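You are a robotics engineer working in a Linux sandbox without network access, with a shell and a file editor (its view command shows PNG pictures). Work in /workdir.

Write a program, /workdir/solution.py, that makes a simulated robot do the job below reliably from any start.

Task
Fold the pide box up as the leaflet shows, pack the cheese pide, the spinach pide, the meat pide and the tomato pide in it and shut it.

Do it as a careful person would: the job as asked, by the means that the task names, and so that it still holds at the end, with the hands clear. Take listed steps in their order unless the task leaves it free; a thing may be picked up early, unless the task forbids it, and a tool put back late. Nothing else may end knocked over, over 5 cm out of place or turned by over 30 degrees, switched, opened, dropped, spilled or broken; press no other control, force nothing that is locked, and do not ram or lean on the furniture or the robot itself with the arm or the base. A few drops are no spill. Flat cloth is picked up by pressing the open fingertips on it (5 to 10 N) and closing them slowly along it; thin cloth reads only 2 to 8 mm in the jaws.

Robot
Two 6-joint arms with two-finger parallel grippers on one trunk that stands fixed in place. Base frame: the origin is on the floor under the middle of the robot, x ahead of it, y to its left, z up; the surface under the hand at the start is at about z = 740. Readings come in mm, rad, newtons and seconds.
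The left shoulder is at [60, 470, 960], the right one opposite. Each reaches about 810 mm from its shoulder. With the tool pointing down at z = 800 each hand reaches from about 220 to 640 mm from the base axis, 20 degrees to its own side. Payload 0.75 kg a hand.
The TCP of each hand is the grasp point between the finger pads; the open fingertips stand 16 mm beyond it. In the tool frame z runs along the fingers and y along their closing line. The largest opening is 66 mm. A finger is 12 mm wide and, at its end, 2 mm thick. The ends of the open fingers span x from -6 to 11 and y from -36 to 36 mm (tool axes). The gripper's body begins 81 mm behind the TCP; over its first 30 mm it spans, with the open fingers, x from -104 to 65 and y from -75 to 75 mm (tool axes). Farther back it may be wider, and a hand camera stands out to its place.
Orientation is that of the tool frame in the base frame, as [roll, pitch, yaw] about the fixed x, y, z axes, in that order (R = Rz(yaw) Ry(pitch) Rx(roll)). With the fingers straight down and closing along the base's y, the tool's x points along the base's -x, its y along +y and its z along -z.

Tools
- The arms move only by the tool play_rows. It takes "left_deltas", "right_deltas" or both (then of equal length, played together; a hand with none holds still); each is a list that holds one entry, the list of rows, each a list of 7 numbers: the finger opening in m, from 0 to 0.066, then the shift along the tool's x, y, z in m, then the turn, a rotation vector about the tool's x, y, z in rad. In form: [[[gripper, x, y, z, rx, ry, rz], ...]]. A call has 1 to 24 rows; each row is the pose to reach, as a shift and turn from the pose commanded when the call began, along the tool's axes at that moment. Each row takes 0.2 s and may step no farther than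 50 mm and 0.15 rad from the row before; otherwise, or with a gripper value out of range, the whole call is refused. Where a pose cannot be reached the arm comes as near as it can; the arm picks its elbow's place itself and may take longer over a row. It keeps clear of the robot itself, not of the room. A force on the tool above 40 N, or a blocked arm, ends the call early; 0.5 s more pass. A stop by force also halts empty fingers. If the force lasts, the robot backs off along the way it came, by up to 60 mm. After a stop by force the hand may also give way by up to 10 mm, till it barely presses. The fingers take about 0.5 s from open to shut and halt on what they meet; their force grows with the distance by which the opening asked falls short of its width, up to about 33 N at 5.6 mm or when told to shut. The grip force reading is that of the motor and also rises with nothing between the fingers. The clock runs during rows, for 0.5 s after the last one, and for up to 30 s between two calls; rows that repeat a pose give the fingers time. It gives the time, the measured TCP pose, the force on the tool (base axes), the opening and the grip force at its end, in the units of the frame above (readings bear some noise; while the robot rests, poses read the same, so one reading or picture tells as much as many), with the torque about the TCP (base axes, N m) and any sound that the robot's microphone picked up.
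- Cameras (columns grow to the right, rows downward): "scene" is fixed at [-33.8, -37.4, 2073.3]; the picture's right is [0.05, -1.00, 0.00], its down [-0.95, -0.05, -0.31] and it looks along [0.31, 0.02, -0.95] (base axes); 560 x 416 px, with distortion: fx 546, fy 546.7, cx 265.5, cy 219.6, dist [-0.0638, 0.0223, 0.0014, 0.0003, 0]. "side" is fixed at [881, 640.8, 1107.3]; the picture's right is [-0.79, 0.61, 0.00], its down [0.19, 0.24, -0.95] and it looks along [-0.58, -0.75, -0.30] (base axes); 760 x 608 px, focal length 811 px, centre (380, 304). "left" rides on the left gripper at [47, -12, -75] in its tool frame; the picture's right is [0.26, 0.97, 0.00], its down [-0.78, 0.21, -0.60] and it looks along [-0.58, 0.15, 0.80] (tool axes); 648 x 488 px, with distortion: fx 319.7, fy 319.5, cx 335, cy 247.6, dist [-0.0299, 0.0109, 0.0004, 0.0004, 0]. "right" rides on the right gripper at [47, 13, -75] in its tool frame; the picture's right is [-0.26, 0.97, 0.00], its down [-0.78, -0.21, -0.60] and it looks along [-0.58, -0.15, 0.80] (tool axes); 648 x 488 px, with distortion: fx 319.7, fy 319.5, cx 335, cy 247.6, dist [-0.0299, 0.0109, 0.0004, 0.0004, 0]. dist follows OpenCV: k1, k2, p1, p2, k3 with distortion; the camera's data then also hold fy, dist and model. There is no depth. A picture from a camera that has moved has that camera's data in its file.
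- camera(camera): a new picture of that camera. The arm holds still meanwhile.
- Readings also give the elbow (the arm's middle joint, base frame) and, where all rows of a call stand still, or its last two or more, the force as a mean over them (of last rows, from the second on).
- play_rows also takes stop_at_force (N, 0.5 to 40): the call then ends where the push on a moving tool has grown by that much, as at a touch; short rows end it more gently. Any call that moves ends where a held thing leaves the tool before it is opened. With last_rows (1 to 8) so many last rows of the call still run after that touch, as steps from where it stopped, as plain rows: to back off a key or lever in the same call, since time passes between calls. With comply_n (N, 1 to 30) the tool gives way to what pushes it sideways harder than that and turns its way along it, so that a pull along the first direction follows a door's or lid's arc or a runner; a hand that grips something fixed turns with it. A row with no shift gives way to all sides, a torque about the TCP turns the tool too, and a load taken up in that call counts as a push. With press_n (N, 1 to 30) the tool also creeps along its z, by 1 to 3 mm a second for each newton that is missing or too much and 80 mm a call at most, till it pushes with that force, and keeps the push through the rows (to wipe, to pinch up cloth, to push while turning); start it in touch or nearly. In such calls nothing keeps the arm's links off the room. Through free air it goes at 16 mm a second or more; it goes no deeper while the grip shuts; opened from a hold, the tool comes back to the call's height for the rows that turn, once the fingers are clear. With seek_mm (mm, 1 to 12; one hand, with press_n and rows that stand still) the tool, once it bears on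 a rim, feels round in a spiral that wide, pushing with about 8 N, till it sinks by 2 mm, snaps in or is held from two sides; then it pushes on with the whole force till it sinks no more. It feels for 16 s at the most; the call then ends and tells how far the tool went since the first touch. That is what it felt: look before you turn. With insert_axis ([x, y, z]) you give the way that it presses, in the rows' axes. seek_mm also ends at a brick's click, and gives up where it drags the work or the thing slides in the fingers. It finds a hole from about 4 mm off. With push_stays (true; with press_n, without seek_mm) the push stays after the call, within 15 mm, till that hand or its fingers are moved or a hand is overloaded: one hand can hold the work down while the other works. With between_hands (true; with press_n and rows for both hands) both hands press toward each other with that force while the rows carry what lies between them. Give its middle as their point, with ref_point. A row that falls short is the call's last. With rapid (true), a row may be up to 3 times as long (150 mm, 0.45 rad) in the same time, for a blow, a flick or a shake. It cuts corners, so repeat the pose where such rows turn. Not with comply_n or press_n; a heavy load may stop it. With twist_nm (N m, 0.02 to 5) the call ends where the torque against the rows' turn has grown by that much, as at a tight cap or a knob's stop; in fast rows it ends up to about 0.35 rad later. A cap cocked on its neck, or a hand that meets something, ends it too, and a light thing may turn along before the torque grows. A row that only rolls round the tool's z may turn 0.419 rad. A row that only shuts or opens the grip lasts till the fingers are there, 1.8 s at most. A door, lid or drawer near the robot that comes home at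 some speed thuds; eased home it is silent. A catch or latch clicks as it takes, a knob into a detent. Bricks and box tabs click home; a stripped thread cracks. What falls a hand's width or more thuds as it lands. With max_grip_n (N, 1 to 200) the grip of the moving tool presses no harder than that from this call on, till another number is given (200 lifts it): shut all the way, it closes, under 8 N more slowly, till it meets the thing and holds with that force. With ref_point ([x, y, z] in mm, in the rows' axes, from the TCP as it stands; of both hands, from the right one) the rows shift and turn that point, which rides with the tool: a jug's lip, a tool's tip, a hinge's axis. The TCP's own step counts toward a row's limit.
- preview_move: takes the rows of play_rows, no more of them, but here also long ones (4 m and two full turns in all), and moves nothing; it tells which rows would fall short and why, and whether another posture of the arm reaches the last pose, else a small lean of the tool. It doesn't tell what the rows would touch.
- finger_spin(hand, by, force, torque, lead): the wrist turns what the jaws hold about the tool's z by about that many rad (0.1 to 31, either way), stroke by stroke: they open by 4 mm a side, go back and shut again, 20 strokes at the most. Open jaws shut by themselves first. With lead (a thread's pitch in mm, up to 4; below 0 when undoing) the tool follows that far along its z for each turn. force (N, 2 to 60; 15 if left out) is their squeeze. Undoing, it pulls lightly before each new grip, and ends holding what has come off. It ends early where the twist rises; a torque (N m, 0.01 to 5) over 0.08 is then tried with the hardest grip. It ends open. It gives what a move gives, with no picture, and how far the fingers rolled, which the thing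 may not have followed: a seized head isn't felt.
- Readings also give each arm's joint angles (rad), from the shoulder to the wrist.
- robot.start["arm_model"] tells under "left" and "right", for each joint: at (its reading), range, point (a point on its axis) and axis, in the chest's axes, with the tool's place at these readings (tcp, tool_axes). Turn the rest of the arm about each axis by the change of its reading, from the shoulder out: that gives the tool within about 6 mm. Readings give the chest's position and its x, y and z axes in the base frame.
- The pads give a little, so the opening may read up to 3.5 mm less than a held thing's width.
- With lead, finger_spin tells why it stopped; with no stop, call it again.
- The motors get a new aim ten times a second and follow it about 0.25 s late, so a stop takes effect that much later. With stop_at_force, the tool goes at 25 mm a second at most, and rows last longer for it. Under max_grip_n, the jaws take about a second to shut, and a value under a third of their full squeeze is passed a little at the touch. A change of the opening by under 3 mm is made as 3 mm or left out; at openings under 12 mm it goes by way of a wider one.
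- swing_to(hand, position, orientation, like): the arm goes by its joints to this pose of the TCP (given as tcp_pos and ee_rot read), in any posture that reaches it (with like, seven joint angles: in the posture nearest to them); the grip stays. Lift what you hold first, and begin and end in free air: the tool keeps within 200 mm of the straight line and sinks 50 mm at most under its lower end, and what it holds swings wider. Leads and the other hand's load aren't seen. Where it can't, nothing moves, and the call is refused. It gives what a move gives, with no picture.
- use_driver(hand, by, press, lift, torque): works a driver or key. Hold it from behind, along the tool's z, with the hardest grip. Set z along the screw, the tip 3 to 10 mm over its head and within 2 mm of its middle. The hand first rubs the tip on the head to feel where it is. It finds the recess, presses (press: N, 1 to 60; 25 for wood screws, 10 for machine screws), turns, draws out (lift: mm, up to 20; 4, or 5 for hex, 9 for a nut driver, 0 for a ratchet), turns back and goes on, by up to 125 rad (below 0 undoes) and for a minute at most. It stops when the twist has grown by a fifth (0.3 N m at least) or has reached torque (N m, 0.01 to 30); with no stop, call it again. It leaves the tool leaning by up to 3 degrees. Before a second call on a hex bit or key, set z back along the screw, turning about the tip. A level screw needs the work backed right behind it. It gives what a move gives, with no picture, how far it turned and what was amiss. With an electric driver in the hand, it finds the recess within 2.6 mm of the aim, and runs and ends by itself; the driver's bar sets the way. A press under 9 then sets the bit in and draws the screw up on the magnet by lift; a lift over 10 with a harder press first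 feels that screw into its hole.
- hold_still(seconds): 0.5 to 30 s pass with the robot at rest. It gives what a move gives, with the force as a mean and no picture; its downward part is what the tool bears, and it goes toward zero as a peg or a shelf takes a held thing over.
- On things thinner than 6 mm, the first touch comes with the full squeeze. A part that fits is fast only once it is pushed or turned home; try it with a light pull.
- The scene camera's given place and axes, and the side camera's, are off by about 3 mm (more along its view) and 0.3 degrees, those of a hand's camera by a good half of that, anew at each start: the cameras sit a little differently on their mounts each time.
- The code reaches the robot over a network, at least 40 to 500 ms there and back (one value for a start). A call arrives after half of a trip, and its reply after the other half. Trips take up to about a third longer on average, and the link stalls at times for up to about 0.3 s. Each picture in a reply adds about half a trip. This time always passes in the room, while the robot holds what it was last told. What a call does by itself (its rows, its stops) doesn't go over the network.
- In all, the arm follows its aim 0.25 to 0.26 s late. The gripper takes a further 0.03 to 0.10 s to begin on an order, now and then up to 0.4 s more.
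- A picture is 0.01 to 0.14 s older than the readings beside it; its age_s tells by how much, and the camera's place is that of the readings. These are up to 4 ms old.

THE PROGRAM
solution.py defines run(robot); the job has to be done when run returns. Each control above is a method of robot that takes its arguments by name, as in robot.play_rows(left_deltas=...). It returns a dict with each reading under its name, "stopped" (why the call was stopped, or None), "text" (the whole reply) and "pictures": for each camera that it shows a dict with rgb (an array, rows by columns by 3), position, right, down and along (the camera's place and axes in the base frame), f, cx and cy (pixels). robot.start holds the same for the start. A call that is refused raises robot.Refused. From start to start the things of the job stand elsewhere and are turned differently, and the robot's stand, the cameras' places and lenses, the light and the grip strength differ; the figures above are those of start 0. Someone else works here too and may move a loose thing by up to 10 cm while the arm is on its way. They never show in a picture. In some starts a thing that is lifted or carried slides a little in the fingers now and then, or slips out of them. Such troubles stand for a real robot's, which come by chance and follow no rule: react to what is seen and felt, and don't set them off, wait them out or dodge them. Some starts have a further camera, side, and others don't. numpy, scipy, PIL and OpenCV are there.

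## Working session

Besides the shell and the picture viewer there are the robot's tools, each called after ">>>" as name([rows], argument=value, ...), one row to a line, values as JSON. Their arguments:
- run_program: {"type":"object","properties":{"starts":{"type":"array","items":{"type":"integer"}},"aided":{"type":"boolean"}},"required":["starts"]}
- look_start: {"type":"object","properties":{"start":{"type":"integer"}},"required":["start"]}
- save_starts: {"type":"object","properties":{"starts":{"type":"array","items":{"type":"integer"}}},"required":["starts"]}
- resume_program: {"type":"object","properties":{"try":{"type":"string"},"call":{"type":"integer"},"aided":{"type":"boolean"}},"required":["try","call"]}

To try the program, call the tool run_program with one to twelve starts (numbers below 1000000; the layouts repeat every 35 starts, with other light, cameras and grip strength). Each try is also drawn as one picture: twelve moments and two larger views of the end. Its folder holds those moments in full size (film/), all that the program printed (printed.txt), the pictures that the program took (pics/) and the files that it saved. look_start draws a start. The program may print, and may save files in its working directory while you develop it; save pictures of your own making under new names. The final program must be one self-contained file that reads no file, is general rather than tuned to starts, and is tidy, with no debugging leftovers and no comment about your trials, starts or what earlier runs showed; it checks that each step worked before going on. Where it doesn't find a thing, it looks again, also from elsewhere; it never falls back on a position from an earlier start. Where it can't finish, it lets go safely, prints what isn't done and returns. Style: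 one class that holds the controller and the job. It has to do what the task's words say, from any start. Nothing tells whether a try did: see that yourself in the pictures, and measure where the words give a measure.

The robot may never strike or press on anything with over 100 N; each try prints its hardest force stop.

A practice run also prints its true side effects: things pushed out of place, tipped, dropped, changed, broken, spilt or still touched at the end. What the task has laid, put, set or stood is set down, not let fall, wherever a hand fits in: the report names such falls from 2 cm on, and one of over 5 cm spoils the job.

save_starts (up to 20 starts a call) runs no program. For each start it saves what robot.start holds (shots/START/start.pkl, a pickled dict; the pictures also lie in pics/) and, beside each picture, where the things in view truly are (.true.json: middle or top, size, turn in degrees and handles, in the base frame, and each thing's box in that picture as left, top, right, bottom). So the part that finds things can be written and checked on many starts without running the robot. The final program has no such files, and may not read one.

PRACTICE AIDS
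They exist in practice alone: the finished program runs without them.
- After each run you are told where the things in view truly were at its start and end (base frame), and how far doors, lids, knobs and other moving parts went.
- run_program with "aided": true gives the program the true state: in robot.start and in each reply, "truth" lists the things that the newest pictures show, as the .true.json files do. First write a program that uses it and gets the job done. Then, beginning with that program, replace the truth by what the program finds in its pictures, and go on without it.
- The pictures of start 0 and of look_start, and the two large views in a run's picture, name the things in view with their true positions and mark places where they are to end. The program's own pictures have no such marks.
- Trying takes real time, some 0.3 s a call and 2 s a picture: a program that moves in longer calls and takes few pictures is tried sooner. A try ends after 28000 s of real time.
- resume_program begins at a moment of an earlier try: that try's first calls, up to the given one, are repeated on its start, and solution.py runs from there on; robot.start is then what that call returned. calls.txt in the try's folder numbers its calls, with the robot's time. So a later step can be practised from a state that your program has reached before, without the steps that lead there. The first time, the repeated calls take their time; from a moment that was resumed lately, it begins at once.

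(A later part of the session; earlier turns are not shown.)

```bash
cd /workdir/dev2; cat geo.py
```

```text
import re

import cv2
import numpy as np
from scipy.ndimage import map_coordinates
from scipy.spatial.transform import Rotation

HANDS = ('left', 'right')
NEAR, FAR = -1, 1
TABLE = 740.0
CARD = 2.9
UP = np.array([0.0, 0.0, 1.0])
DOWN = np.diag([-1.0, 1.0, -1.0])


def vec(*values):
    return np.array(values, float)


def unit(v):
    return v / np.linalg.norm(v, axis=-1, keepdims=True)


def turn(vector):
    return cv2.Rodrigues(np.asarray(vector, float))[0]


def rotvec(matrix):
    return Rotation.from_matrix(matrix).as_rotvec()


def about(axis, degrees):
    return turn(np.eye(3)['xyz'.index(axis)] * np.radians(degrees))


def cos_sin(degrees):
    return np.cos(np.radians(degrees)), np.sin(np.radians(degrees))


def steps(first, last, size):
    return np.linspace(first, last, int(np.ceil(abs(last - first) / size)) + 1)[1:]


def tilted(tilt, lean=0, roll=0):
    """Tool axes with the wrist tilted toward -Y and leaned toward +X, after a roll from closing along Y."""
    return about('x', tilt) @ about('y', lean) @ about('z', roll) @ DOWN


def aligned(closing, back):
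    """Tool axes that close along one direction, with the wrist as nearly as may be in another."""
    y = unit(np.array(closing, float))
    z = -unit(back - (back @ y) * y)
    return np.c_[np.cross(y, z), y, z]


# The arms

SHOULDER = {'left': vec(60, 470, 960), 'right': vec(60, -470, 960)}
JOINT_SIGN = {'left': vec(-1, 1, 1, -1, 1, -1), 'right': vec(1, 1, 1, 1, 1, 1)}
UPPER_ARM, FOREARM, WRIST = vec(59.55, 0, 300), 300.0, 199.7
STIFFNESS = vec(170, 280, 330, 60, 150, 15)
FRICTION = vec(0.15, 0.7, 1.2, 0.18, 0.35, 0.02)
STRAIGHTEST = 0.6
LOST_COMMAND = np.diag(vec(5, 5, 5, 15, 15, 15) / 1000) ** 2
TIP = vec(4.5, 0, 15.5)
FINGER_EDGE = np.array([(-14.12, 3.27, -25), (-0.65, -0.23, 14.83), (9.51, -0.08, 14.83), (15.45, 12.98, -15)])
STAND = np.array([(-300, -620, 766), (181, 620, 841)])


def gripper_balls(opening):
    """Balls that cover the gripper, in its own axes."""
    balls = [(vec(-80, 0, -118), 36), (vec(55, 0, -85), 16), (vec(30, 0, -92), 12)]
    for k in (-1, 1):
        balls += [(vec(3.5 - depth / 9, k * (opening / 2 + 1 + depth / 5), 13 - depth), 6 + depth * 0.37)
                  for depth in range(0, 70, 10)]
        balls += [(vec(-8, k * y, -88), 28) for y in (10, max(30, opening / 2 + 20))]
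    return balls


def links(hand, q):
    """Tool position and axes, and each joint's axis and place."""
    waist = turn([0, 0, q[0]])
    upper = waist @ turn([0, q[1], 0])
    fore = upper @ turn([0, q[2], 0])
    rolled = fore @ turn([0, 0, q[3]])
    tool = rolled @ turn([0, q[4], 0]) @ turn([0, 0, q[5]])
    shoulder = SHOULDER[hand]
    elbow = shoulder + upper @ UPPER_ARM
    wrist = elbow + fore[:, 2] * FOREARM
    axes = np.array([UP, waist[:, 1], waist[:, 1], fore[:, 2], rolled[:, 1], tool[:, 2]])
    return wrist + tool[:, 2] * WRIST, tool, axes, np.array([shoulder, shoulder, elbow, wrist, wrist, wrist])


def forward(hand, q):
    return links(hand, q)[:2]


def inverse(hand, position, tool):
    """Joint angles for a tool pose; the elbow is straightened where the pose is out of reach."""
    wrist = position - tool[:, 2] * WRIST - SHOULDER[hand]
    upper, crook = np.linalg.norm(UPPER_ARM), np.arctan2(UPPER_ARM[0], UPPER_ARM[2])
    bend = np.arccos(np.clip((wrist @ wrist - upper ** 2 - FOREARM ** 2) / (2 * upper * FOREARM), -1, 1))
    waist = np.arctan2(wrist[1], wrist[0])
    lift = (np.arctan2(np.hypot(*wrist[:2]), wrist[2]) - crook
            - np.arctan2(FOREARM * np.sin(bend), upper + FOREARM * np.cos(bend)))
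    rest = (turn([0, 0, waist]) @ turn([0, lift + bend + crook, 0])).T @ tool
    return vec(waist, lift, bend + crook, np.arctan2(rest[1, 2], rest[0, 2]),
               np.arccos(np.clip(rest[2, 2], -1, 1)), np.arctan2(rest[2, 1], -rest[2, 0]))


def jacobian(hand, q):
    position, _, axes, places = links(hand, q)
    return np.vstack([np.cross(axes, position - places).T / 1000, axes.T])


def nudged(hand, q, position, tool):
    """The joint angles near q that give a pose near q's."""
    now, axes = forward(hand, q)
    miss = np.r_[(position - now) / 200, rotvec(tool @ axes.T)]
    slope = jacobian(hand, q) * vec(5, 5, 5, 1, 1, 1)[:, None]
    return q + np.linalg.solve(slope.T @ slope + 0.01 * np.eye(6), slope.T @ miss)


def slack(hand, q):
    """How far each joint sags, and how far it trails its command through friction."""
    _, tool, axes, (shoulder, _, elbow, wrist, *_) = links(hand, q)
    weights = ((0.2 * shoulder + 0.8 * elbow, 7.85), ((elbow + wrist) / 2, 8.83), (wrist + tool[:, 2] * 80, 8.83))
    torque = sum(np.cross(place - shoulder, -weight * UP) @ axes[1] for place, weight in weights) / 1000
    return vec(0, 2.17 * torque - 9, 0.5, 0, 1, 0) / 1000, vec(2.8, 6.9 + 1.71 * abs(torque), 7.8, 2.5, 4.7, 2.5) / 1000


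# The blank. Its frame: origin under the middle of the base, X away from the robot, Y toward the lid.

def named(side, part):
    return ('near ' if side == NEAR else 'far ') + part


def cut_blank():
    """Each panel's parent, a point on its crease, the crease's axis, and its outline when flat."""
    def whole(*half):
        return list(half) + [(-x, y) for x, y in reversed(half)]

    panels = {
        'base': (None, (0, 0), (0, 0), whole((111.5, -86.5), (111.5, 86.7))),
        'front wall': ('base', (0, -86.5), (-1, 0), whole((113.6, -134.4), (113.6, -86.5))),
        'wall top': ('front wall', (0, -134.4), (-1, 0), whole((110, -141.2), (110, -134.4))),
        'inner wall': ('wall top', (0, -141.2), (-1, 0), whole((106, -187), (109.3, -141.2))),
        'back wall': ('base', (0, 86.7), (1, 0), whole((110.3, 86.7), (110.3, 134.7))),
        'lid': ('back wall', (0, 134.7), (1, 0), whole((107, 134.7), (108.5, 297.7))),
        'flap': ('lid', (0, 297.7), (1, 0), whole((103.7, 297.7), (92.3, 337.5))),
    }
    for side in (NEAR, FAR):
        wall = named(side, 'side')
        for part, parent, point, axis, outline in (
                ('side', 'base', (111.5, 0), (0, -side), [(111.5, -83.1), (159.6, -83.1), (159.6, 83.1), (111.5, 83.1)]),
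                ('front ear', wall, (0, -83.1), (-1, 0),
                 [(115, -142.6), (146.3, -142.6), (157.7, -121.7), (157.7, -83.1), (115, -83.1)]),
                ('back ear', wall, (0, 83.3), (1, 0),
                 [(113.3, 83.3), (157.3, 83.3), (157.3, 116.7), (147, 137.3), (113.3, 137.3)]),
                ('wing', 'lid', (107, 0), (0, -side),
                 [(107, 140.7), (115, 142.7), (123.3, 148.3), (132.3, 158.3), (139.7, 170), (146, 184.3),
                  (146.3, 276.3), (107, 290.7)])):
            panels[named(side, part)] = (parent, (side * point[0], point[1]), axis,
                                         [(side * x, y) for x, y in outline[::side]])
    return {name: (parent, vec(*point, CARD / 2), vec(*axis, 0), np.array(outline, float))
            for name, (parent, point, axis, outline) in panels.items()}


PANELS = cut_blank()
CREASES = list(PANELS)[1:]


def placed(panel, folds):
    """Shift and turn that take a panel from the flat blank to where these fold angles put it."""
    parent, point, axis, _ = PANELS[panel]
    if parent is None:
        return np.zeros(3), np.eye(3)
    shift, axes = placed(parent, folds)
    fold = turn(np.radians(folds.get(panel, 0)) * axis)
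    return shift + axes @ (point - fold @ point), axes @ fold


def spot(panel, folds, x, y, above=0.0):
    """Where a point of a panel's middle plane is, or a point above its inner face."""
    shift, axes = placed(panel, folds)
    return shift + axes @ vec(x, y, CARD / 2 + above)


def extent(panel):
    """For a panel whose crease runs along X: the crease's Y, the way the panel points, and its free edge's Y."""
    crease, outline = PANELS[panel][1][1], PANELS['inner wall' if panel == 'wall top' else panel][3]
    way = int(np.sign(crease))
    return crease, way, way * np.max(way * outline[:, 1])


def hemmed(wall, hem):
    """Fold angles of the front wall and of the two creases over which its inner wall rolls."""
    top = np.interp(hem, (0, 110, 145, 180), (0, 9, 20, 63))
    return {'front wall': wall, 'wall top': top, 'inner wall': hem - top}


def bent(panel, angle):
    """Fold angles when a panel is lifted by its edge to this angle with the table."""
    if panel == 'flap':
        return {'back wall': max(0, angle - 18), panel: min(angle, 18)}
    wall = max(0, 0.85 * (angle - 15))
    return hemmed(wall, angle - wall) if panel == 'inner wall' else {panel: angle}


def sprung(peak):
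    """The angle to which a crease springs back after it has been folded so far."""
    return 0.57 * (peak - 11)


def along_outline(outline, spacing, margin):
    """Points along the sides of a chain of corners, and the direction of the side at each."""
    points, directions = [], []
    for a, b in zip(outline, outline[1:]):
        length = np.linalg.norm(b - a)
        for distance in np.arange(margin, length - margin, spacing):
            points.append(a + (b - a) * distance / length)
            directions.append((b - a) / length)
    return np.array(points), np.array(directions)


def rim_samples():
    """Points round every panel: panel number, place on the flat blank and outward direction."""
    found = []
    for number, (name, (_, _, _, outline)) in enumerate(PANELS.items()):
        points, directions = along_outline(np.vstack([outline, outline[:1]]), 4, 2.5)
        for (x, y), (dx, dy) in zip(points, directions):
            on_tab = name == 'inner wall' and dx > 0.9 and 40 < abs(x) < 83
            if not on_tab:
                found.append((number, x, y, CARD / 2, dy, -dx, 0))
    found = np.array(found)
    return found[:, 0].astype(int), found[:, 1:4], found[:, 4:]


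RIM_PANEL, RIM_POINT, RIM_OUTWARD = rim_samples()


# The cameras. A view is a camera's axes (right, down, along) and its place.

TINTS = np.arange(-0.3, 0.42, 0.01)
CARD_OVER_TABLE = 0.29


def project(picture, view, points):
    local = (points - view[1]) @ view[0]
    x, y = (local[..., i] / np.maximum(local[..., 2], 1) for i in (0, 1))
    k1, k2, p1, p2, _ = picture.get('dist', np.zeros(5))
    r2 = np.minimum(x * x + y * y, 4)
    scale = 1 + k1 * r2 + k2 * r2 * r2
    x, y = x * scale + 2 * p1 * x * y + p2 * (r2 + 2 * x * x), y * scale + p1 * (r2 + 2 * y * y) + 2 * p2 * x * y
    return np.stack([picture['f'] * x + picture['cx'], picture.get('fy', picture['f']) * y + picture['cy']], -1)


def rays(picture, view, pixels):
    lens = np.array([[picture['f'], 0, picture['cx']], [0, picture.get('fy', picture['f']), picture['cy']], [0, 0, 1]])
    flat = cv2.undistortPoints(np.reshape(pixels, (-1, 1, 2)).astype(float), lens,
                               vec(*picture.get('dist', np.zeros(5)))).reshape(-1, 2)
    return np.c_[flat, np.ones(len(flat))] @ view[0].T


def at_height(picture, view, pixels, z):
    direction = rays(picture, view, pixels)
    return view[1] + direction * ((z - view[1][2]) / np.minimum(direction[:, 2], -1e-3))[:, None]


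def told_view(picture):
    left, _, right = np.linalg.svd(np.array([picture['right'], picture['down'], picture['along']], float).T)
    return left @ right, vec(*picture['position'])


def sample(image, pixels, outside=0.0):
    return map_coordinates(image, [pixels[..., 1], pixels[..., 0]], order=1, cval=outside)


def peak_of(response, offsets):
    """For each row of responses, the offset of its strongest peak, and that peak's height."""
    top, best = response.max(1), response.argmax(1)
    near = np.abs(np.arange(response.shape[1]) - best[:, None]) < 5
    weight = np.clip(response - 0.6 * top[:, None], 0, None) * near
    return weight @ offsets / (weight.sum(1) + 1e-9), top


# What is estimated: errors of the joint readings (lasting, and of the present posture), of the cameras' mounts,
# the blank's place and turn, and its fold angles.

OFFSET = {'left': slice(0, 6), 'right': slice(6, 12)}
DRIFT = {'left': slice(12, 18), 'right': slice(18, 24)}
MOUNT = {'left': slice(24, 30), 'right': slice(30, 36), 'scene': slice(36, 42)}
BOX = slice(42, 45)
FOLD = {name: 45 + i for i, name in enumerate(CREASES)}
STATES = 45 + len(CREASES)
DRIFT_SIZE = vec(1, 2, 2, 2, 3, 2) / 1000


# The pides in the order of packing, each with the hues between which its filling's colour sets in and fades out.
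# A hue is the direction, in degrees, of (log red/green, log green/blue).

FILLINGS = {'cheese': (60, 68, 82, 88), 'spinach': (74, 86, 125, 140), 'meat': (22, 30, 42, 49), 'tomato': (-40, -20, 26, 36)}
CRUST_HUE = 55
TABLE_COLOUR = vec(-0.1, 0.06)
FILLING_SIZE, PIDE_SIZE = vec(104, 23, 16), vec(124, 42, 22)
BOARD = 752.0


# The job. Places of the blank are x, y and turn in degrees.

BOARD_NEAREST = 465
WORK_PLACE = {FAR: vec(308, -90, 3), NEAR: vec(345, -80, 4.5)}
REAR_WORK_PLACE = vec(332, -15, 0)
PARKED = {'left': (vec(270, 440, 1020), DOWN, 66), 'right': (vec(270, -400, 980), DOWN, 66)}
SIGN = {'left': -1, 'right': 1}
REACH = 568
SURVEY = ((290, 0, 190, 15, 15, -20), (330, 30, 130, 30, 0, -60), (270, 0, 110, 5, 25, 15), (350, -10, 100, 35, -10, -30))
```

```bash
cd /workdir/dev2; cat arms.py
```

```text
from geo import *


class Arms:
    def start_arms(self):
        self.command = {hand: self.read_pose(hand) for hand in HANDS}
        self.aim = {hand: self.joints(hand) for hand in HANDS}
        self.asked = {hand: self.opening(hand) for hand in HANDS}
        self.load, self.trend, self.rubbing = ({hand: np.zeros(6) for hand in HANDS} for _ in range(3))
        self.trim = {hand: np.zeros(12) for hand in HANDS}
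        self.trim_doubt = {hand: np.diag((vec(6, 6, 6, 10, 10, 5, 1, 5, 4, 2, 2, 1, 1, 3, 2, 1, 1, 1) / 1000) ** 2)
                           for hand in HANDS}

    def read_pose(self, hand):
        return vec(*self.reply[hand + '_tcp_pos']), Rotation.from_euler('xyz', self.reply[hand + '_ee_rot']).as_matrix()

    def joints(self, hand):
        q = np.array(self.reply[hand + '_joint angles'])[[0, 1, 3, 4, 5, 6]] * JOINT_SIGN[hand]
        return (q + nudged(hand, q, *self.read_pose(hand))) / 2

    def opening(self, hand):
        return self.reply[hand + '_finger_gap']

    def pose(self, hand):
        return forward(hand, self.joints(hand) + self.error(hand))

    def goal(self, hand):
        return forward(hand, self.aim[hand] + self.error(hand))

    def force(self, hand):
        """The force on the fingers in the box's frame, with the joints' friction taken out."""
        slope = jacobian(hand, self.joints(hand))
        torques = slope.T @ np.r_[self.reply[hand + '_wrist_force'], self.reply[hand + '_torque']] + FRICTION * self.rubbing[hand]
        weight = 1 / (0.4 * FRICTION + 0.1)
        return np.linalg.lstsq(slope[:3].T * weight[:, None], torques * weight, rcond=None)[0] @ self.box_frame()[1]

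    def fingertip(self, hand, finger=0):
        """Where a fingertip, or the middle between the two, is in the box's frame."""
        (position, tool), (origin, axes) = self.pose(hand), self.box_frame()
        return (position + tool @ (TIP + vec(0, finger * self.opening(hand) / 2, 0)) - origin) @ axes

    def waypoint(self, tip, tool, opening, finger=0, push=(0, 0, 0)):
        """The pose, opening and load that put a fingertip, or the middle between the two, at a point of the box's frame."""
        origin, axes = self.box_frame()
        tool, force = axes @ tool, axes @ vec(*push)
        arm = tool @ (TIP + vec(0, finger * opening / 2, 0))
        return origin + axes @ vec(*tip) - arm, tool, opening, np.r_[force, np.cross(arm, force) / 1000]

    def line(self, hand, waypoints, pace=35, spin=7):
        """A path of straight pieces, with at most pace mm and spin degrees to a row."""
        path, last = [], (*self.goal(hand), self.asked[hand], self.load[hand])
        for waypoint in waypoints:
            shift, swing = waypoint[0] - last[0], rotvec(last[1].T @ waypoint[1])
            size = max(np.linalg.norm(shift) / pace, np.degrees(np.linalg.norm(swing)) / spin,
                       np.linalg.norm(waypoint[3] - last[3]) / 6, 0.5)
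            for t in steps(0, 1, 1 / size):
                q = inverse(hand, last[0] + t * shift, last[1] @ turn(t * swing)) - self.error(hand)
                path.append((q, last[2] + t * (waypoint[2] - last[2]), last[3] + t * (waypoint[3] - last[3])))
            last = waypoint
        return path

    def arc(self, hand, waypoint):
        """A path through free air that is straight in the joints."""
        first, last = self.aim[hand], inverse(hand, *waypoint[:2]) - self.error(hand)
        size = max(np.linalg.norm(waypoint[0] - self.goal(hand)[0]) / 40, np.abs(last - first).max() / 0.125, 0.5)
        return [(first + t * (last - first), waypoint[2], np.zeros(6)) for t in steps(0, 1, 1 / size)]

    def commands(self, hand, path):
        """The poses to command for a path, allowing for sag, friction and load."""
        poses, self.trend[hand] = [], np.zeros(6)
        for q, opening, load in path:
            give = jacobian(hand, q).T @ load / STIFFNESS
            step = np.clip((q - self.aim[hand]) / 0.0015, -1, 1)
            if step.any() or not self.trend[hand].any():
                self.trend[hand] = step + (1 - np.abs(step)) * np.clip(give / 0.008, -1, 1)
            self.aim[hand], self.asked[hand], self.load[hand] = q, opening, load
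            sag, band = slack(hand, q)
            q = q + give - sag - self.trim[hand][:6] + (band + self.trim[hand][6:]) * self.trend[hand]
            self.check(hand, q, opening)  #dev
            q[2] = max(q[2], STRAIGHTEST)
            poses.append((*forward(hand, q), opening))
        return poses

    def play(self, paths, free=False, rest=0, carrying=False, **options):
        """Plays the hands' paths together; free ones touch nothing. False if the robot broke off.

        The robot also stops when card passes out from between the jaws; that matters only when carrying."""
        length = max(map(len, paths.values())) + rest
        poses = {hand: self.commands(hand, path + path[-1:] * (length - len(path))) for hand, path in paths.items()}
        before = {hand: self.joints(hand) for hand in paths}
        rows, restarts = [{hand: poses[hand][i] for hand in paths} for i in range(length)], 0
        while rows:
            rows = self.within_limits(rows)
            count = -(-len(rows) // -(-len(rows) // 24))
            stopped = self.send(rows[:count], options)
            if stopped and 'left the tool' in stopped and not carrying and restarts < 5:
                count, restarts = int(re.search(r'\d+|$', stopped)[0] or count) - 1, restarts + 1
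            elif stopped:
                for hand in paths:
                    self.aim[hand], self.load[hand] = self.joints(hand), np.zeros(6)
                return False
            rows = rows[count:]
        for hand in paths:
            moved = np.abs(self.joints(hand) - before[hand])
            kept = self.rubbing[hand] * (self.rubbing[hand] * self.trend[hand] > 0)
            self.rubbing[hand] = np.where(moved > 0.002, self.trend[hand], kept)
            self.log_move(hand, moved, free)  #dev
            if free:
                self.learn(hand, moved)
        return True

    def within_limits(self, targets):
        """Rows that lead through these poses in steps that the robot accepts."""
        rows, last = [], self.command
        for target in targets:
            moves = {hand: (pose[0] - last[hand][0], rotvec(last[hand][1].T @ pose[1])) for hand, pose in target.items()}
            size = max(max(np.linalg.norm(shift) / 49, np.linalg.norm(swing) / 0.147, 0.5) for shift, swing in moves.values())
            rows += [{hand: (last[hand][0] + t * shift, last[hand][1] @ turn(t * swing), target[hand][2])
                      for hand, (shift, swing) in moves.items()} for t in steps(0, 1, 1 / size)]
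            last = target
        return rows

    def send(self, rows, options):
        """One call of play_rows. Gives the reason if it ended early."""
        deltas = {}
        for hand in rows[0]:
            position, tool = self.command[hand]
            deltas[hand + '_deltas'] = [[[float(np.clip(row[hand][2], 0, 66)) / 1000, *(row[hand][0] - position) @ tool / 1000,
                                          *rotvec(tool.T @ row[hand][1])] for row in rows]]
            self.command[hand] = rows[-1][hand][:2]
            spread = np.eye(18)
            spread[:3, 3:6] = np.cross(np.eye(3), self.command[hand][0] - position).T / 1000
            self.trim_doubt[hand] = spread @ self.trim_doubt[hand] @ spread.T
        self.hear(self.robot.play_rows(**deltas, **options))
        stopped = self.reply['stopped']
        if stopped or 'out of reach' in self.reply['text']:
            for hand in HANDS if stopped else rows[0]:
                self.command[hand] = self.read_pose(hand)
                self.trim_doubt[hand][:6, :6] += LOST_COMMAND / 25
            for hand in set(HANDS) - set(rows[0]):
                if stopped and self.load[hand].any():
                    self.play({hand: [(self.aim[hand], self.asked[hand], self.load[hand])]})
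            return stopped or 'out of reach'

    def hear(self, reply):
        self.reply = reply
        self.clicked = getattr(self, 'clicked', False) or 'click' in reply['text']
        self.log_call()  #dev

    def learn(self, hand, moved):
        """Corrects the record of the commanded pose, and the sag and friction, from where a free move ended."""
        q, doubt = self.joints(hand), self.trim_doubt[hand]
        miss = q - self.aim[hand]
        doubt[6:12, 6:12] += np.diag(vec(0.5, 2, 2, 0.5, 1, 0.5) / 1000) ** 2 * min(1, moved[:3].max() / 0.3)
        slope = np.c_[np.linalg.pinv(jacobian(hand, q), 0.01), np.eye(6), -np.diag(self.trend[hand])]
        sliding = (moved > 0.004) & (np.abs(self.trend[hand]) > 0.99)
        noise = np.diag(np.where(sliding, vec(1.5, 1.5, 2, 3, 2.5, 3), vec(4, 15, 10, 5, 6, 5)) / 1000) ** 2
        idle = vec(0, 0, 0, 1, 0, -np.cos(q[4])) * 0.004 / (np.sin(q[4]) ** 2 + 0.02)
        noise += np.outer(idle, idle)
        if miss @ np.linalg.solve(slope @ doubt @ slope.T + noise, miss) > 30:
            doubt[:6, :6] += LOST_COMMAND
            self.note('   lost command', hand, miss * 1000)  #dev
        gain = doubt @ slope.T @ np.linalg.inv(slope @ doubt @ slope.T + noise)
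        change, (position, tool) = gain @ miss, self.command[hand]
        self.trim_doubt[hand] = doubt - gain @ slope @ doubt
        self.command[hand] = position + change[:3] * 1000, turn(change[3:6]) @ tool
        self.trim[hand] = self.trim[hand] + change[6:]

    def move(self, hand, waypoints, pace=35, spin=7, **options):
        return self.play({hand: self.line(hand, waypoints, pace, spin)}, **options)

    def wait(self, seconds):
        self.hear(self.robot.hold_still(seconds=seconds))

    def fly(self, hand, waypoint):
        return self.play({hand: self.arc(hand, waypoint)}, free=True)

    def settle(self, hand, waypoint, pace=15):
        """Goes to a waypoint through free air, and once more if the hand is not quite there."""
        self.move(hand, [waypoint], pace, free=True)
        for _ in range(2):
            self.note('      settle', hand, self.pose(hand)[0] - waypoint[0])  #dev
            if np.linalg.norm(self.pose(hand)[0] - waypoint[0]) < 1.3:
                break
            self.aim[hand] = self.joints(hand)
            self.move(hand, [waypoint], free=True)

    def withdrawal(self, hand, height, opening=None):
        """A path that takes the load off a hand and then raises it."""
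        position, tool = self.goal(hand)
        if self.load[hand].any():
            position = self.pose(hand)[0]
        openings = (self.asked[hand], self.asked[hand], self.asked[hand] if opening is None else opening)
        return self.line(hand, [(position + rise * UP, tool, opening, np.zeros(6))
                                for rise, opening in zip((0, min(12, height), height), openings)])

    def lift(self, hand, height, opening=None):
        self.play({hand: self.withdrawal(hand, height, opening)}, free=height > 30)
```

```bash
cd /workdir/dev2; cat eyes.py
```

```text
from geo import *


class Eyes:
    def start_estimate(self):
        self.state, spread = np.zeros(STATES), np.full(STATES, 0.15)
        self.mount, self.seen_from = {}, {}
        self.cast = {camera: np.zeros(2) for camera in MOUNT}
        self.tints = {camera: np.zeros(len(TINTS)) for camera in MOUNT}
        for hand in HANDS:
            spread[OFFSET[hand]] = vec(30, 20, 30, 50, 60, 60) / 1000
            spread[DRIFT[hand]] = DRIFT_SIZE
            spread[MOUNT[hand]] = vec(1.7, 1.7, 1.7, 0.003, 0.003, 0.003)
            position, tool = self.read_pose(hand)
            axes, place = told_view(self.reply['pictures'][hand])
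            self.mount[hand] = tool.T @ axes, tool.T @ (place - position)
            self.seen_from[hand] = self.joints(hand)
        spread[MOUNT['scene']] = vec(4, 4, 6, 0.006, 0.006, 0.006)
        self.mount['scene'] = told_view(self.reply['pictures']['scene'])
        self.state[BOX] = 330, -30, 0
        self.doubt = np.diag(spread ** 2)

    def forget(self, part, spread, value=None):
        self.doubt[part, :] = self.doubt[:, part] = 0
        index = np.atleast_1d(np.arange(STATES)[part])
        self.doubt[index, index] = np.square(spread)
        if value is not None:
            self.state[part] = value

    def expect(self, crease, angle, spread=5):
        self.forget(FOLD[crease], spread, angle)

    def folds(self, state=None):
        state = self.state if state is None else state
        return {name: state[i] for name, i in FOLD.items()}

    def box_frame(self, state=None):
        x, y, yaw = (self.state if state is None else state)[BOX]
        return vec(x, y, TABLE), about('z', yaw)

    def error(self, hand, state=None):
        state = self.state if state is None else state
        return state[OFFSET[hand]] + state[DRIFT[hand]]

    def on_mount(self, camera, state):
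        axes, place = self.mount[camera]
        error = state[MOUNT[camera]]
        return turn(error[3:]) @ axes, place + error[:3]

    def view(self, picture, state=None):
        state, camera = self.state if state is None else state, picture['camera']
        axes, place = self.on_mount(camera, state)
        if camera == 'scene':
            return axes, place
        position, tool = forward(camera, picture['joints'] + self.error(camera, state))
        return tool @ axes, position + tool @ place

    def prepare(self, camera, picture):
        """Adds to a picture what the estimates need: the arm's joints and how far each pixel is card-coloured."""
        picture = dict(picture, camera=camera)
        if camera in HANDS:
            axes, place = told_view(picture)
            tool = axes @ self.mount[camera][0].T
            q = picture['joints'] = nudged(camera, self.joints(camera), place - tool @ self.mount[camera][1], tool)
            keep = np.exp(-np.abs(q - self.seen_from[camera]).max() / 0.5)
            self.seen_from[camera], part = q, DRIFT[camera]
            self.state[part] *= keep
            self.doubt[part, :] *= keep
            self.doubt[:, part] *= keep
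            self.doubt[part, part] += np.diag(DRIFT_SIZE ** 2) * (1.02 - keep ** 2)
        rgb = cv2.GaussianBlur(picture['rgb'].astype(np.float32), (0, 0), 0.8) + 4
        picture['warmth'], picture['yellowness'] = np.log(rgb[..., 0] / rgb[..., 1]), np.log(rgb[..., 1] / rgb[..., 2])
        picture['light'] = rgb.mean(2) * self.open_view(picture)
        return picture

    def open_view(self, picture):
        """Which pixels the robot's own stand, arms and fingers leave free."""
        camera, view, (height, width) = picture['camera'], self.view(picture), picture['rgb'].shape[:2]
        pixels = np.stack(np.meshgrid(np.arange(1.5, width, 4), np.arange(1.5, height, 4)), -1)
        way = unit(rays(picture, view, pixels))
        walls = (STAND[:, None] - view[1]) / way
        hidden = np.maximum(walls.min(0).max(1), 0) < walls.max(0).min(1)
        for hand in set(HANDS) - {camera}:
            position, tool, _, (shoulder, _, elbow, wrist, *_) = links(hand, self.joints(hand) + self.error(hand))
            balls = [(a + (b - a) * t, radius) for t in np.linspace(0, 1, 9)
                     for a, b, radius in ((shoulder, elbow, 45), (elbow, wrist, 42), (wrist, position - 70 * tool[:, 2], 42))]
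            balls += [(position + tool @ point, radius) for point, radius in gripper_balls(self.opening(hand))]
            for centre, radius in balls:
                ahead = way @ (centre - view[1])
                hidden |= (ahead > 0) & (np.sum((centre - view[1]) ** 2) - ahead ** 2 < (radius + 4) ** 2)
        free = np.uint8(~hidden.reshape(pixels.shape[:2])).repeat(4, 0).repeat(4, 1)[:height, :width].copy()
        if camera in HANDS:
            finger = np.vstack([FINGER_EDGE, [(-27, 6, -55), (21, 26, -42), (16, 4, -45), (5, 40, -45)]])
            for k in (-1, 1):
                corners = project(picture, self.on_mount(camera, self.state), (finger + [0, self.opening(camera) / 2, 0]) * [1, k, 1])
                hull = cv2.convexHull(np.int32(corners))
                cv2.polylines(cv2.fillConvexPoly(free, hull, 0), [hull], True, 0, 7)
        return free

    def refine(self, state, predict, measured, noise, softness):
        """The state that best fits the measurements and what was known before, its covariance, and the misfits."""
        size = np.sqrt(np.diag(self.doubt))
        misfit = measured - predict(state)
        slope = np.zeros((len(misfit), STATES))
        for i in predict.parts:
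            nudge = np.eye(STATES)[i] * (1e-4 if size[i] < 0.1 else 1e-2)
            slope[:, i] = (predict(state + nudge) + misfit - measured) / nudge[i]
        best, left = state, misfit
        for _ in range(4):
            weight = min(1, 40 / max(len(misfit), 1)) / (noise ** 2 + (softness / 3) ** 2 + left ** 2 / 2)
            doubt = np.linalg.solve(np.eye(STATES) + self.doubt @ (slope.T * weight) @ slope, self.doubt)
            best = self.state + doubt @ (slope.T * weight) @ (misfit + slope @ (state - self.state))
            left = misfit - slope @ (best - state)
        return best, (doubt + doubt.T) / 2, left

    def sight_fingers(self, pictures):
        """Finds how a hand's camera sits on its mount from the outline of the open fingers."""
        hand, lens = pictures[0]['camera'], pictures[0]
        points, directions = along_outline(FINGER_EDGE, 2, 2)
        points = np.vstack([(points + [0, 33, 0]) * [1, k, 1] for k in (-1, 1)])
        directions = np.vstack([directions * [1, k, 1] for k in (-1, 1)])
        layers = [np.log(cv2.GaussianBlur(p['rgb'][..., i].astype(np.float32), (0, 0), 0.8) + 10)
                  for p in pictures for i in range(3)]
        state = self.state
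        for span in (16, 10, 6, 3, 2):
            pixels = project(lens, self.on_mount(hand, state), points)
            normal = unit(project(lens, self.on_mount(hand, state), points + directions / 10) - pixels) @ [[0, -1], [1, 0]]
            offsets = np.arange(-span - 1, span + 1.1, 0.5)
            cuts = np.array([sample(layer, pixels[:, None] + offsets[:, None] * normal[:, None]) for layer in layers])
            shift, _ = peak_of(np.abs(cuts[..., 4:] - cuts[..., :-4]).mean(0), offsets[2:-2])

            def predict(trial):
                return (project(lens, self.on_mount(hand, trial), points) * normal).sum(1)
            predict.parts = range(STATES)[MOUNT[hand]]
            state, doubt, misfit = self.refine(state, predict, (pixels * normal).sum(1) + shift, 0.3, span - 2)
        self.state, self.doubt = state, doubt
        return np.median(np.abs(misfit))

    def panel_frames(self, state):
        origin, axes = self.box_frame(state)
        folds = self.folds(state)
        frames = [placed(name, folds) for name in PANELS]
        return np.array([origin + axes @ shift for shift, _ in frames]), np.array([axes @ fold for _, fold in frames])

    def skyline(self, picture, state):
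        """The blank's edges that should show against the table: panel, point, pixel and outward direction."""
        view = self.view(picture, state)
        shifts, turns = self.panel_frames(state)
        axes = turns[RIM_PANEL]
        points = shifts[RIM_PANEL] + np.einsum('nij,nj->ni', axes, RIM_POINT)
        outward = np.einsum('nij,nj->ni', axes, RIM_OUTWARD)
        pixels = project(picture, view, points)
        normal = unit(project(picture, view, points + np.cross(axes[..., 2], outward)) - pixels + 1e-9) @ [[0, -1], [1, 0]]
        normal *= np.where(((project(picture, view, points + outward) - pixels) * normal).sum(1) < 0, -1, 1)[:, None]
        face = np.sign(((project(picture, view, points + axes[..., 2]) - pixels) * normal).sum(1)) * CARD / 2
        points = points + axes[..., 2] * face[:, None]
        pixels = project(picture, view, points)
        depth = (points - view[1]) @ view[0][:, 2]
        clear = (depth > 40) & (np.abs(pixels - 300).max(1) < 600)
        for distance in (3, 7):
            direction = rays(picture, view, pixels + distance * normal)
            for shift, fold, (_, _, _, outline) in zip(shifts, turns, PANELS.values()):
                start, way = (view[1] - shift) @ fold, direction @ fold
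                reach = (CARD / 2 - start[2]) / (way[:, 2] + 1e-9)
                hit = (start + way * reach[:, None])[:, None, :2] - outline
                sides = unit(np.roll(outline, -1, 0) - outline)
                clear &= (reach < 0) | ((hit[..., 1] * sides[:, 0] - hit[..., 0] * sides[:, 1]).min(1) < -0.8)
        return (RIM_PANEL[clear], (RIM_POINT + face[:, None] * UP)[clear], pixels[clear], normal[clear], depth[clear])

    def cardness(self, picture):
        """1 where a pixel has the colour of card, -1 where it has that of the table."""
        if 'cardness' not in picture:
            grid = np.stack(np.meshgrid(np.arange(190, 480, 6), np.arange(-400, 400, 6), TABLE), -1).reshape(-1, 3)
            pixels = project(picture, self.view(picture), grid)
            warmth, light = sample(picture['warmth'], pixels), sample(picture['light'], pixels)
            shade = 0.25 * np.median(light[light > 0]) if light.any() else 0
            counts = self.tints[picture['camera']]
            counts += np.exp(-((warmth[light > shade, None] - TINTS) / 0.025) ** 2).sum(0)
            paired = np.sqrt(counts) + np.sqrt(np.interp(TINTS - CARD_OVER_TABLE, TINTS, counts))
            picture['tint'] = TINTS[np.argmax(paired * (TINTS > 0.04))]
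            picture['cardness'] = np.clip((picture['warmth'] - picture['tint'] + 0.1) / 0.09, -1, 1) * (picture['light'] > shade)
            bare = sample(picture['cardness'], pixels) < -0.99
            if bare.sum() > 300:
                colour = vec(np.median(warmth[bare]), np.median(sample(picture['yellowness'], pixels)[bare]))
                self.cast[picture['camera']] = colour - TABLE_COLOUR
        return picture['cardness']

    def sweep(self, picture, reach, spin):
        """The state with the blank shifted and turned to where its outline fits a picture best."""
        view, cardness = self.view(picture), self.cardness(picture).astype(np.float32)
        _, _, pixels, normal, depth = self.skyline(picture, self.state)
        if len(pixels) < 10:
            return self.state
        cell = 3 if reach > 40 else 2
        origin, half = self.box_frame()[0], int((420 + reach) / cell)
        rim = at_height(picture, view, pixels, TABLE + 1)
        outward = unit(at_height(picture, view, pixels + normal, TABLE + 1) - rim)
        span = np.arange(-half, half + 1) * cell
        ground = np.stack(np.meshgrid(span, span, 1), -1)[:, :, 0] + origin
        ground = sample(cardness, project(picture, view, ground))
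        card, table = (cv2.GaussianBlur(np.clip(k * ground, 0, 1), (0, 0), 1) for k in (1, -1))
        shifts = np.stack(np.meshgrid(*[np.arange(-int(reach / cell), int(reach / cell) + 1)] * 2), -1).reshape(-1, 2)
        best = (-np.inf, None)
        for angle in np.r_[0, steps(0, spin, 1.5), steps(0, -spin, 1.5)]:
            cells = [np.clip(np.rint((rim - origin + k * outward) @ about('z', angle).T / cell)[::2, :2].astype(int)
                             + half + shifts[:, None], 0, 2 * half) @ [1, 2 * half + 1] for k in (-3 * cell, 3 * cell)]
            score = (card.take(cells[0]) * table.take(cells[1]) - 0.5 * table.take(cells[0])).sum(1)
            score -= 0.002 * (np.linalg.norm(shifts, axis=1) * cell + 3 * abs(angle))
            best = max(best, (score.max(), (*shifts[score.argmax()] * cell, angle)), key=lambda found: found[0])
        state = self.state.copy()
        state[BOX] += best[1]
        return state

    def fit(self, picture, state, span):
        """Fits the blank's outline to a picture. Gives state, covariance, and per panel the edges found and missed."""
        camera, cardness = picture['camera'], self.cardness(picture)
        for span in [s for s in (32, 22, 15, 10, 7) if s <= span] + [5, 3]:
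            panel, point, pixels, normal, depth = self.skyline(picture, state)
            offsets = np.arange(-span - 3, span + 3.1, 0.5)
            cuts = pixels[:, None] + offsets[:, None] * normal[:, None]
            warmth, kind = sample(picture['warmth'], cuts, np.nan), sample(cardness, cuts)
            border = (kind[:, :-12] > 0.4) & (kind[:, 12:] < -0.4)
            shift, height = peak_of(np.where(border, np.nan_to_num(warmth[:, 4:-8] - warmth[:, 8:-4]), 0), offsets[6:-6])
            seen = height > 0.05

            def predict(trial):
                shifts, turns = self.panel_frames(trial)
                points = shifts[panel[seen]] + np.einsum('nij,nj->ni', turns[panel[seen]], point[seen])
                return (project(picture, self.view(picture, trial), points) * normal[seen]).sum(1)
            parts = [MOUNT[camera], BOX] + ([OFFSET[camera], DRIFT[camera]] if camera in HANDS else [])
            predict.parts = [i for part in parts for i in range(STATES)[part]] + list(FOLD.values())
            noise = np.hypot(0.5, 0.3 * picture['f'] / depth[seen])
            state, doubt, misfit = self.refine(state, predict, ((pixels * normal).sum(1) + shift)[seen], noise, span - 3)
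        found = np.zeros(len(panel), bool)
        found[seen] = np.abs(misfit) < 2.5 * noise
        inside, outside = (sample(cardness, pixels + k * normal) for k in (-4, 4))
        bare = at_height(picture, self.view(picture, state), pixels + 4 * normal, TABLE)[:, 0] < BOARD_NEAREST
        missed = ~found & ((inside < -0.6) | ((inside > 0.6) & (outside > 0.6) & bare))
        self.debug = pixels, found, missed, misfit  #dev
        return state, doubt, np.bincount(panel[found], minlength=len(PANELS)), np.bincount(panel[missed], minlength=len(PANELS))

    def filling(self, picture, kind, pixels):
        """1 where pixels have the colour of this pide's filling, -1 where they have another strong colour, else 0."""
        self.cardness(picture)
        colour = np.stack([sample(picture[layer], pixels) for layer in ('warmth', 'yellowness')], -1) - self.cast[picture['camera']]
        hue = np.degrees(np.arctan2(colour[..., 1], colour[..., 0]))
        strong = np.interp(np.linalg.norm(colour, axis=-1), (0.33, 0.45), (0, 1)) * sample(np.float32(picture['light'] > 0), pixels)
        baked = (strong > 0.9) & (np.abs(hue - CRUST_HUE) < 10)
        if baked.sum() > 50:
            hue += CRUST_HUE - np.median(hue[baked])
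        return np.float32(np.interp(hue, FILLINGS[kind], (-1, 1, 1, -1)) * strong)

    def match_filling(self, picture, kind, middle, half, cell, floor, yaws):
        """Likeness, place and turn of the spot in a rectangle that looks most like this pide lying on that floor."""
        margin = int(PIDE_SIZE[0] / 2 / cell) + 1
        x, y = (np.arange(-int(size / cell) - margin, int(size / cell) + margin + 1) * cell for size in half)
        grid = np.stack(np.meshgrid(middle[0] + x, middle[1] + y, floor + FILLING_SIZE[2]), -1)[:, :, 0]
        vote = self.filling(picture, kind, project(picture, self.view(picture), grid))
        local = np.stack(np.meshgrid(*[np.arange(-margin, margin + 1) * cell] * 2), -1)
        best = (-np.inf,)
        for yaw in yaws:
            along = local @ about('z', yaw)[:2, 1::-1]
            core, whole = (np.clip(0.5 + (1 - np.linalg.norm(along / (size[:2] / 2), axis=2)) * size[1] / 2 / cell, 0, 1)
                           for size in (FILLING_SIZE, PIDE_SIZE))
            likeness = cv2.matchTemplate(vote, np.float32(core / core.sum() - (whole - core) / (whole - core).sum()), cv2.TM_CCORR) / 2
            row, column = np.unravel_index(likeness.argmax(), likeness.shape)
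            best = max(best, (likeness[row, column], *grid[row + margin, column + margin, :2], yaw))
        return best[0], vec(*best[1:])

    def spot_pide(self, picture, kind, middle, half, floor):
        """Likeness, place and turn of a pide within a rectangle."""
        _, place = self.match_filling(picture, kind, middle, half, 3, floor, range(-90, 90, 10))
        return self.match_filling(picture, kind, place, (8, 8), 1, floor, place[2] + np.arange(-7, 8))
```

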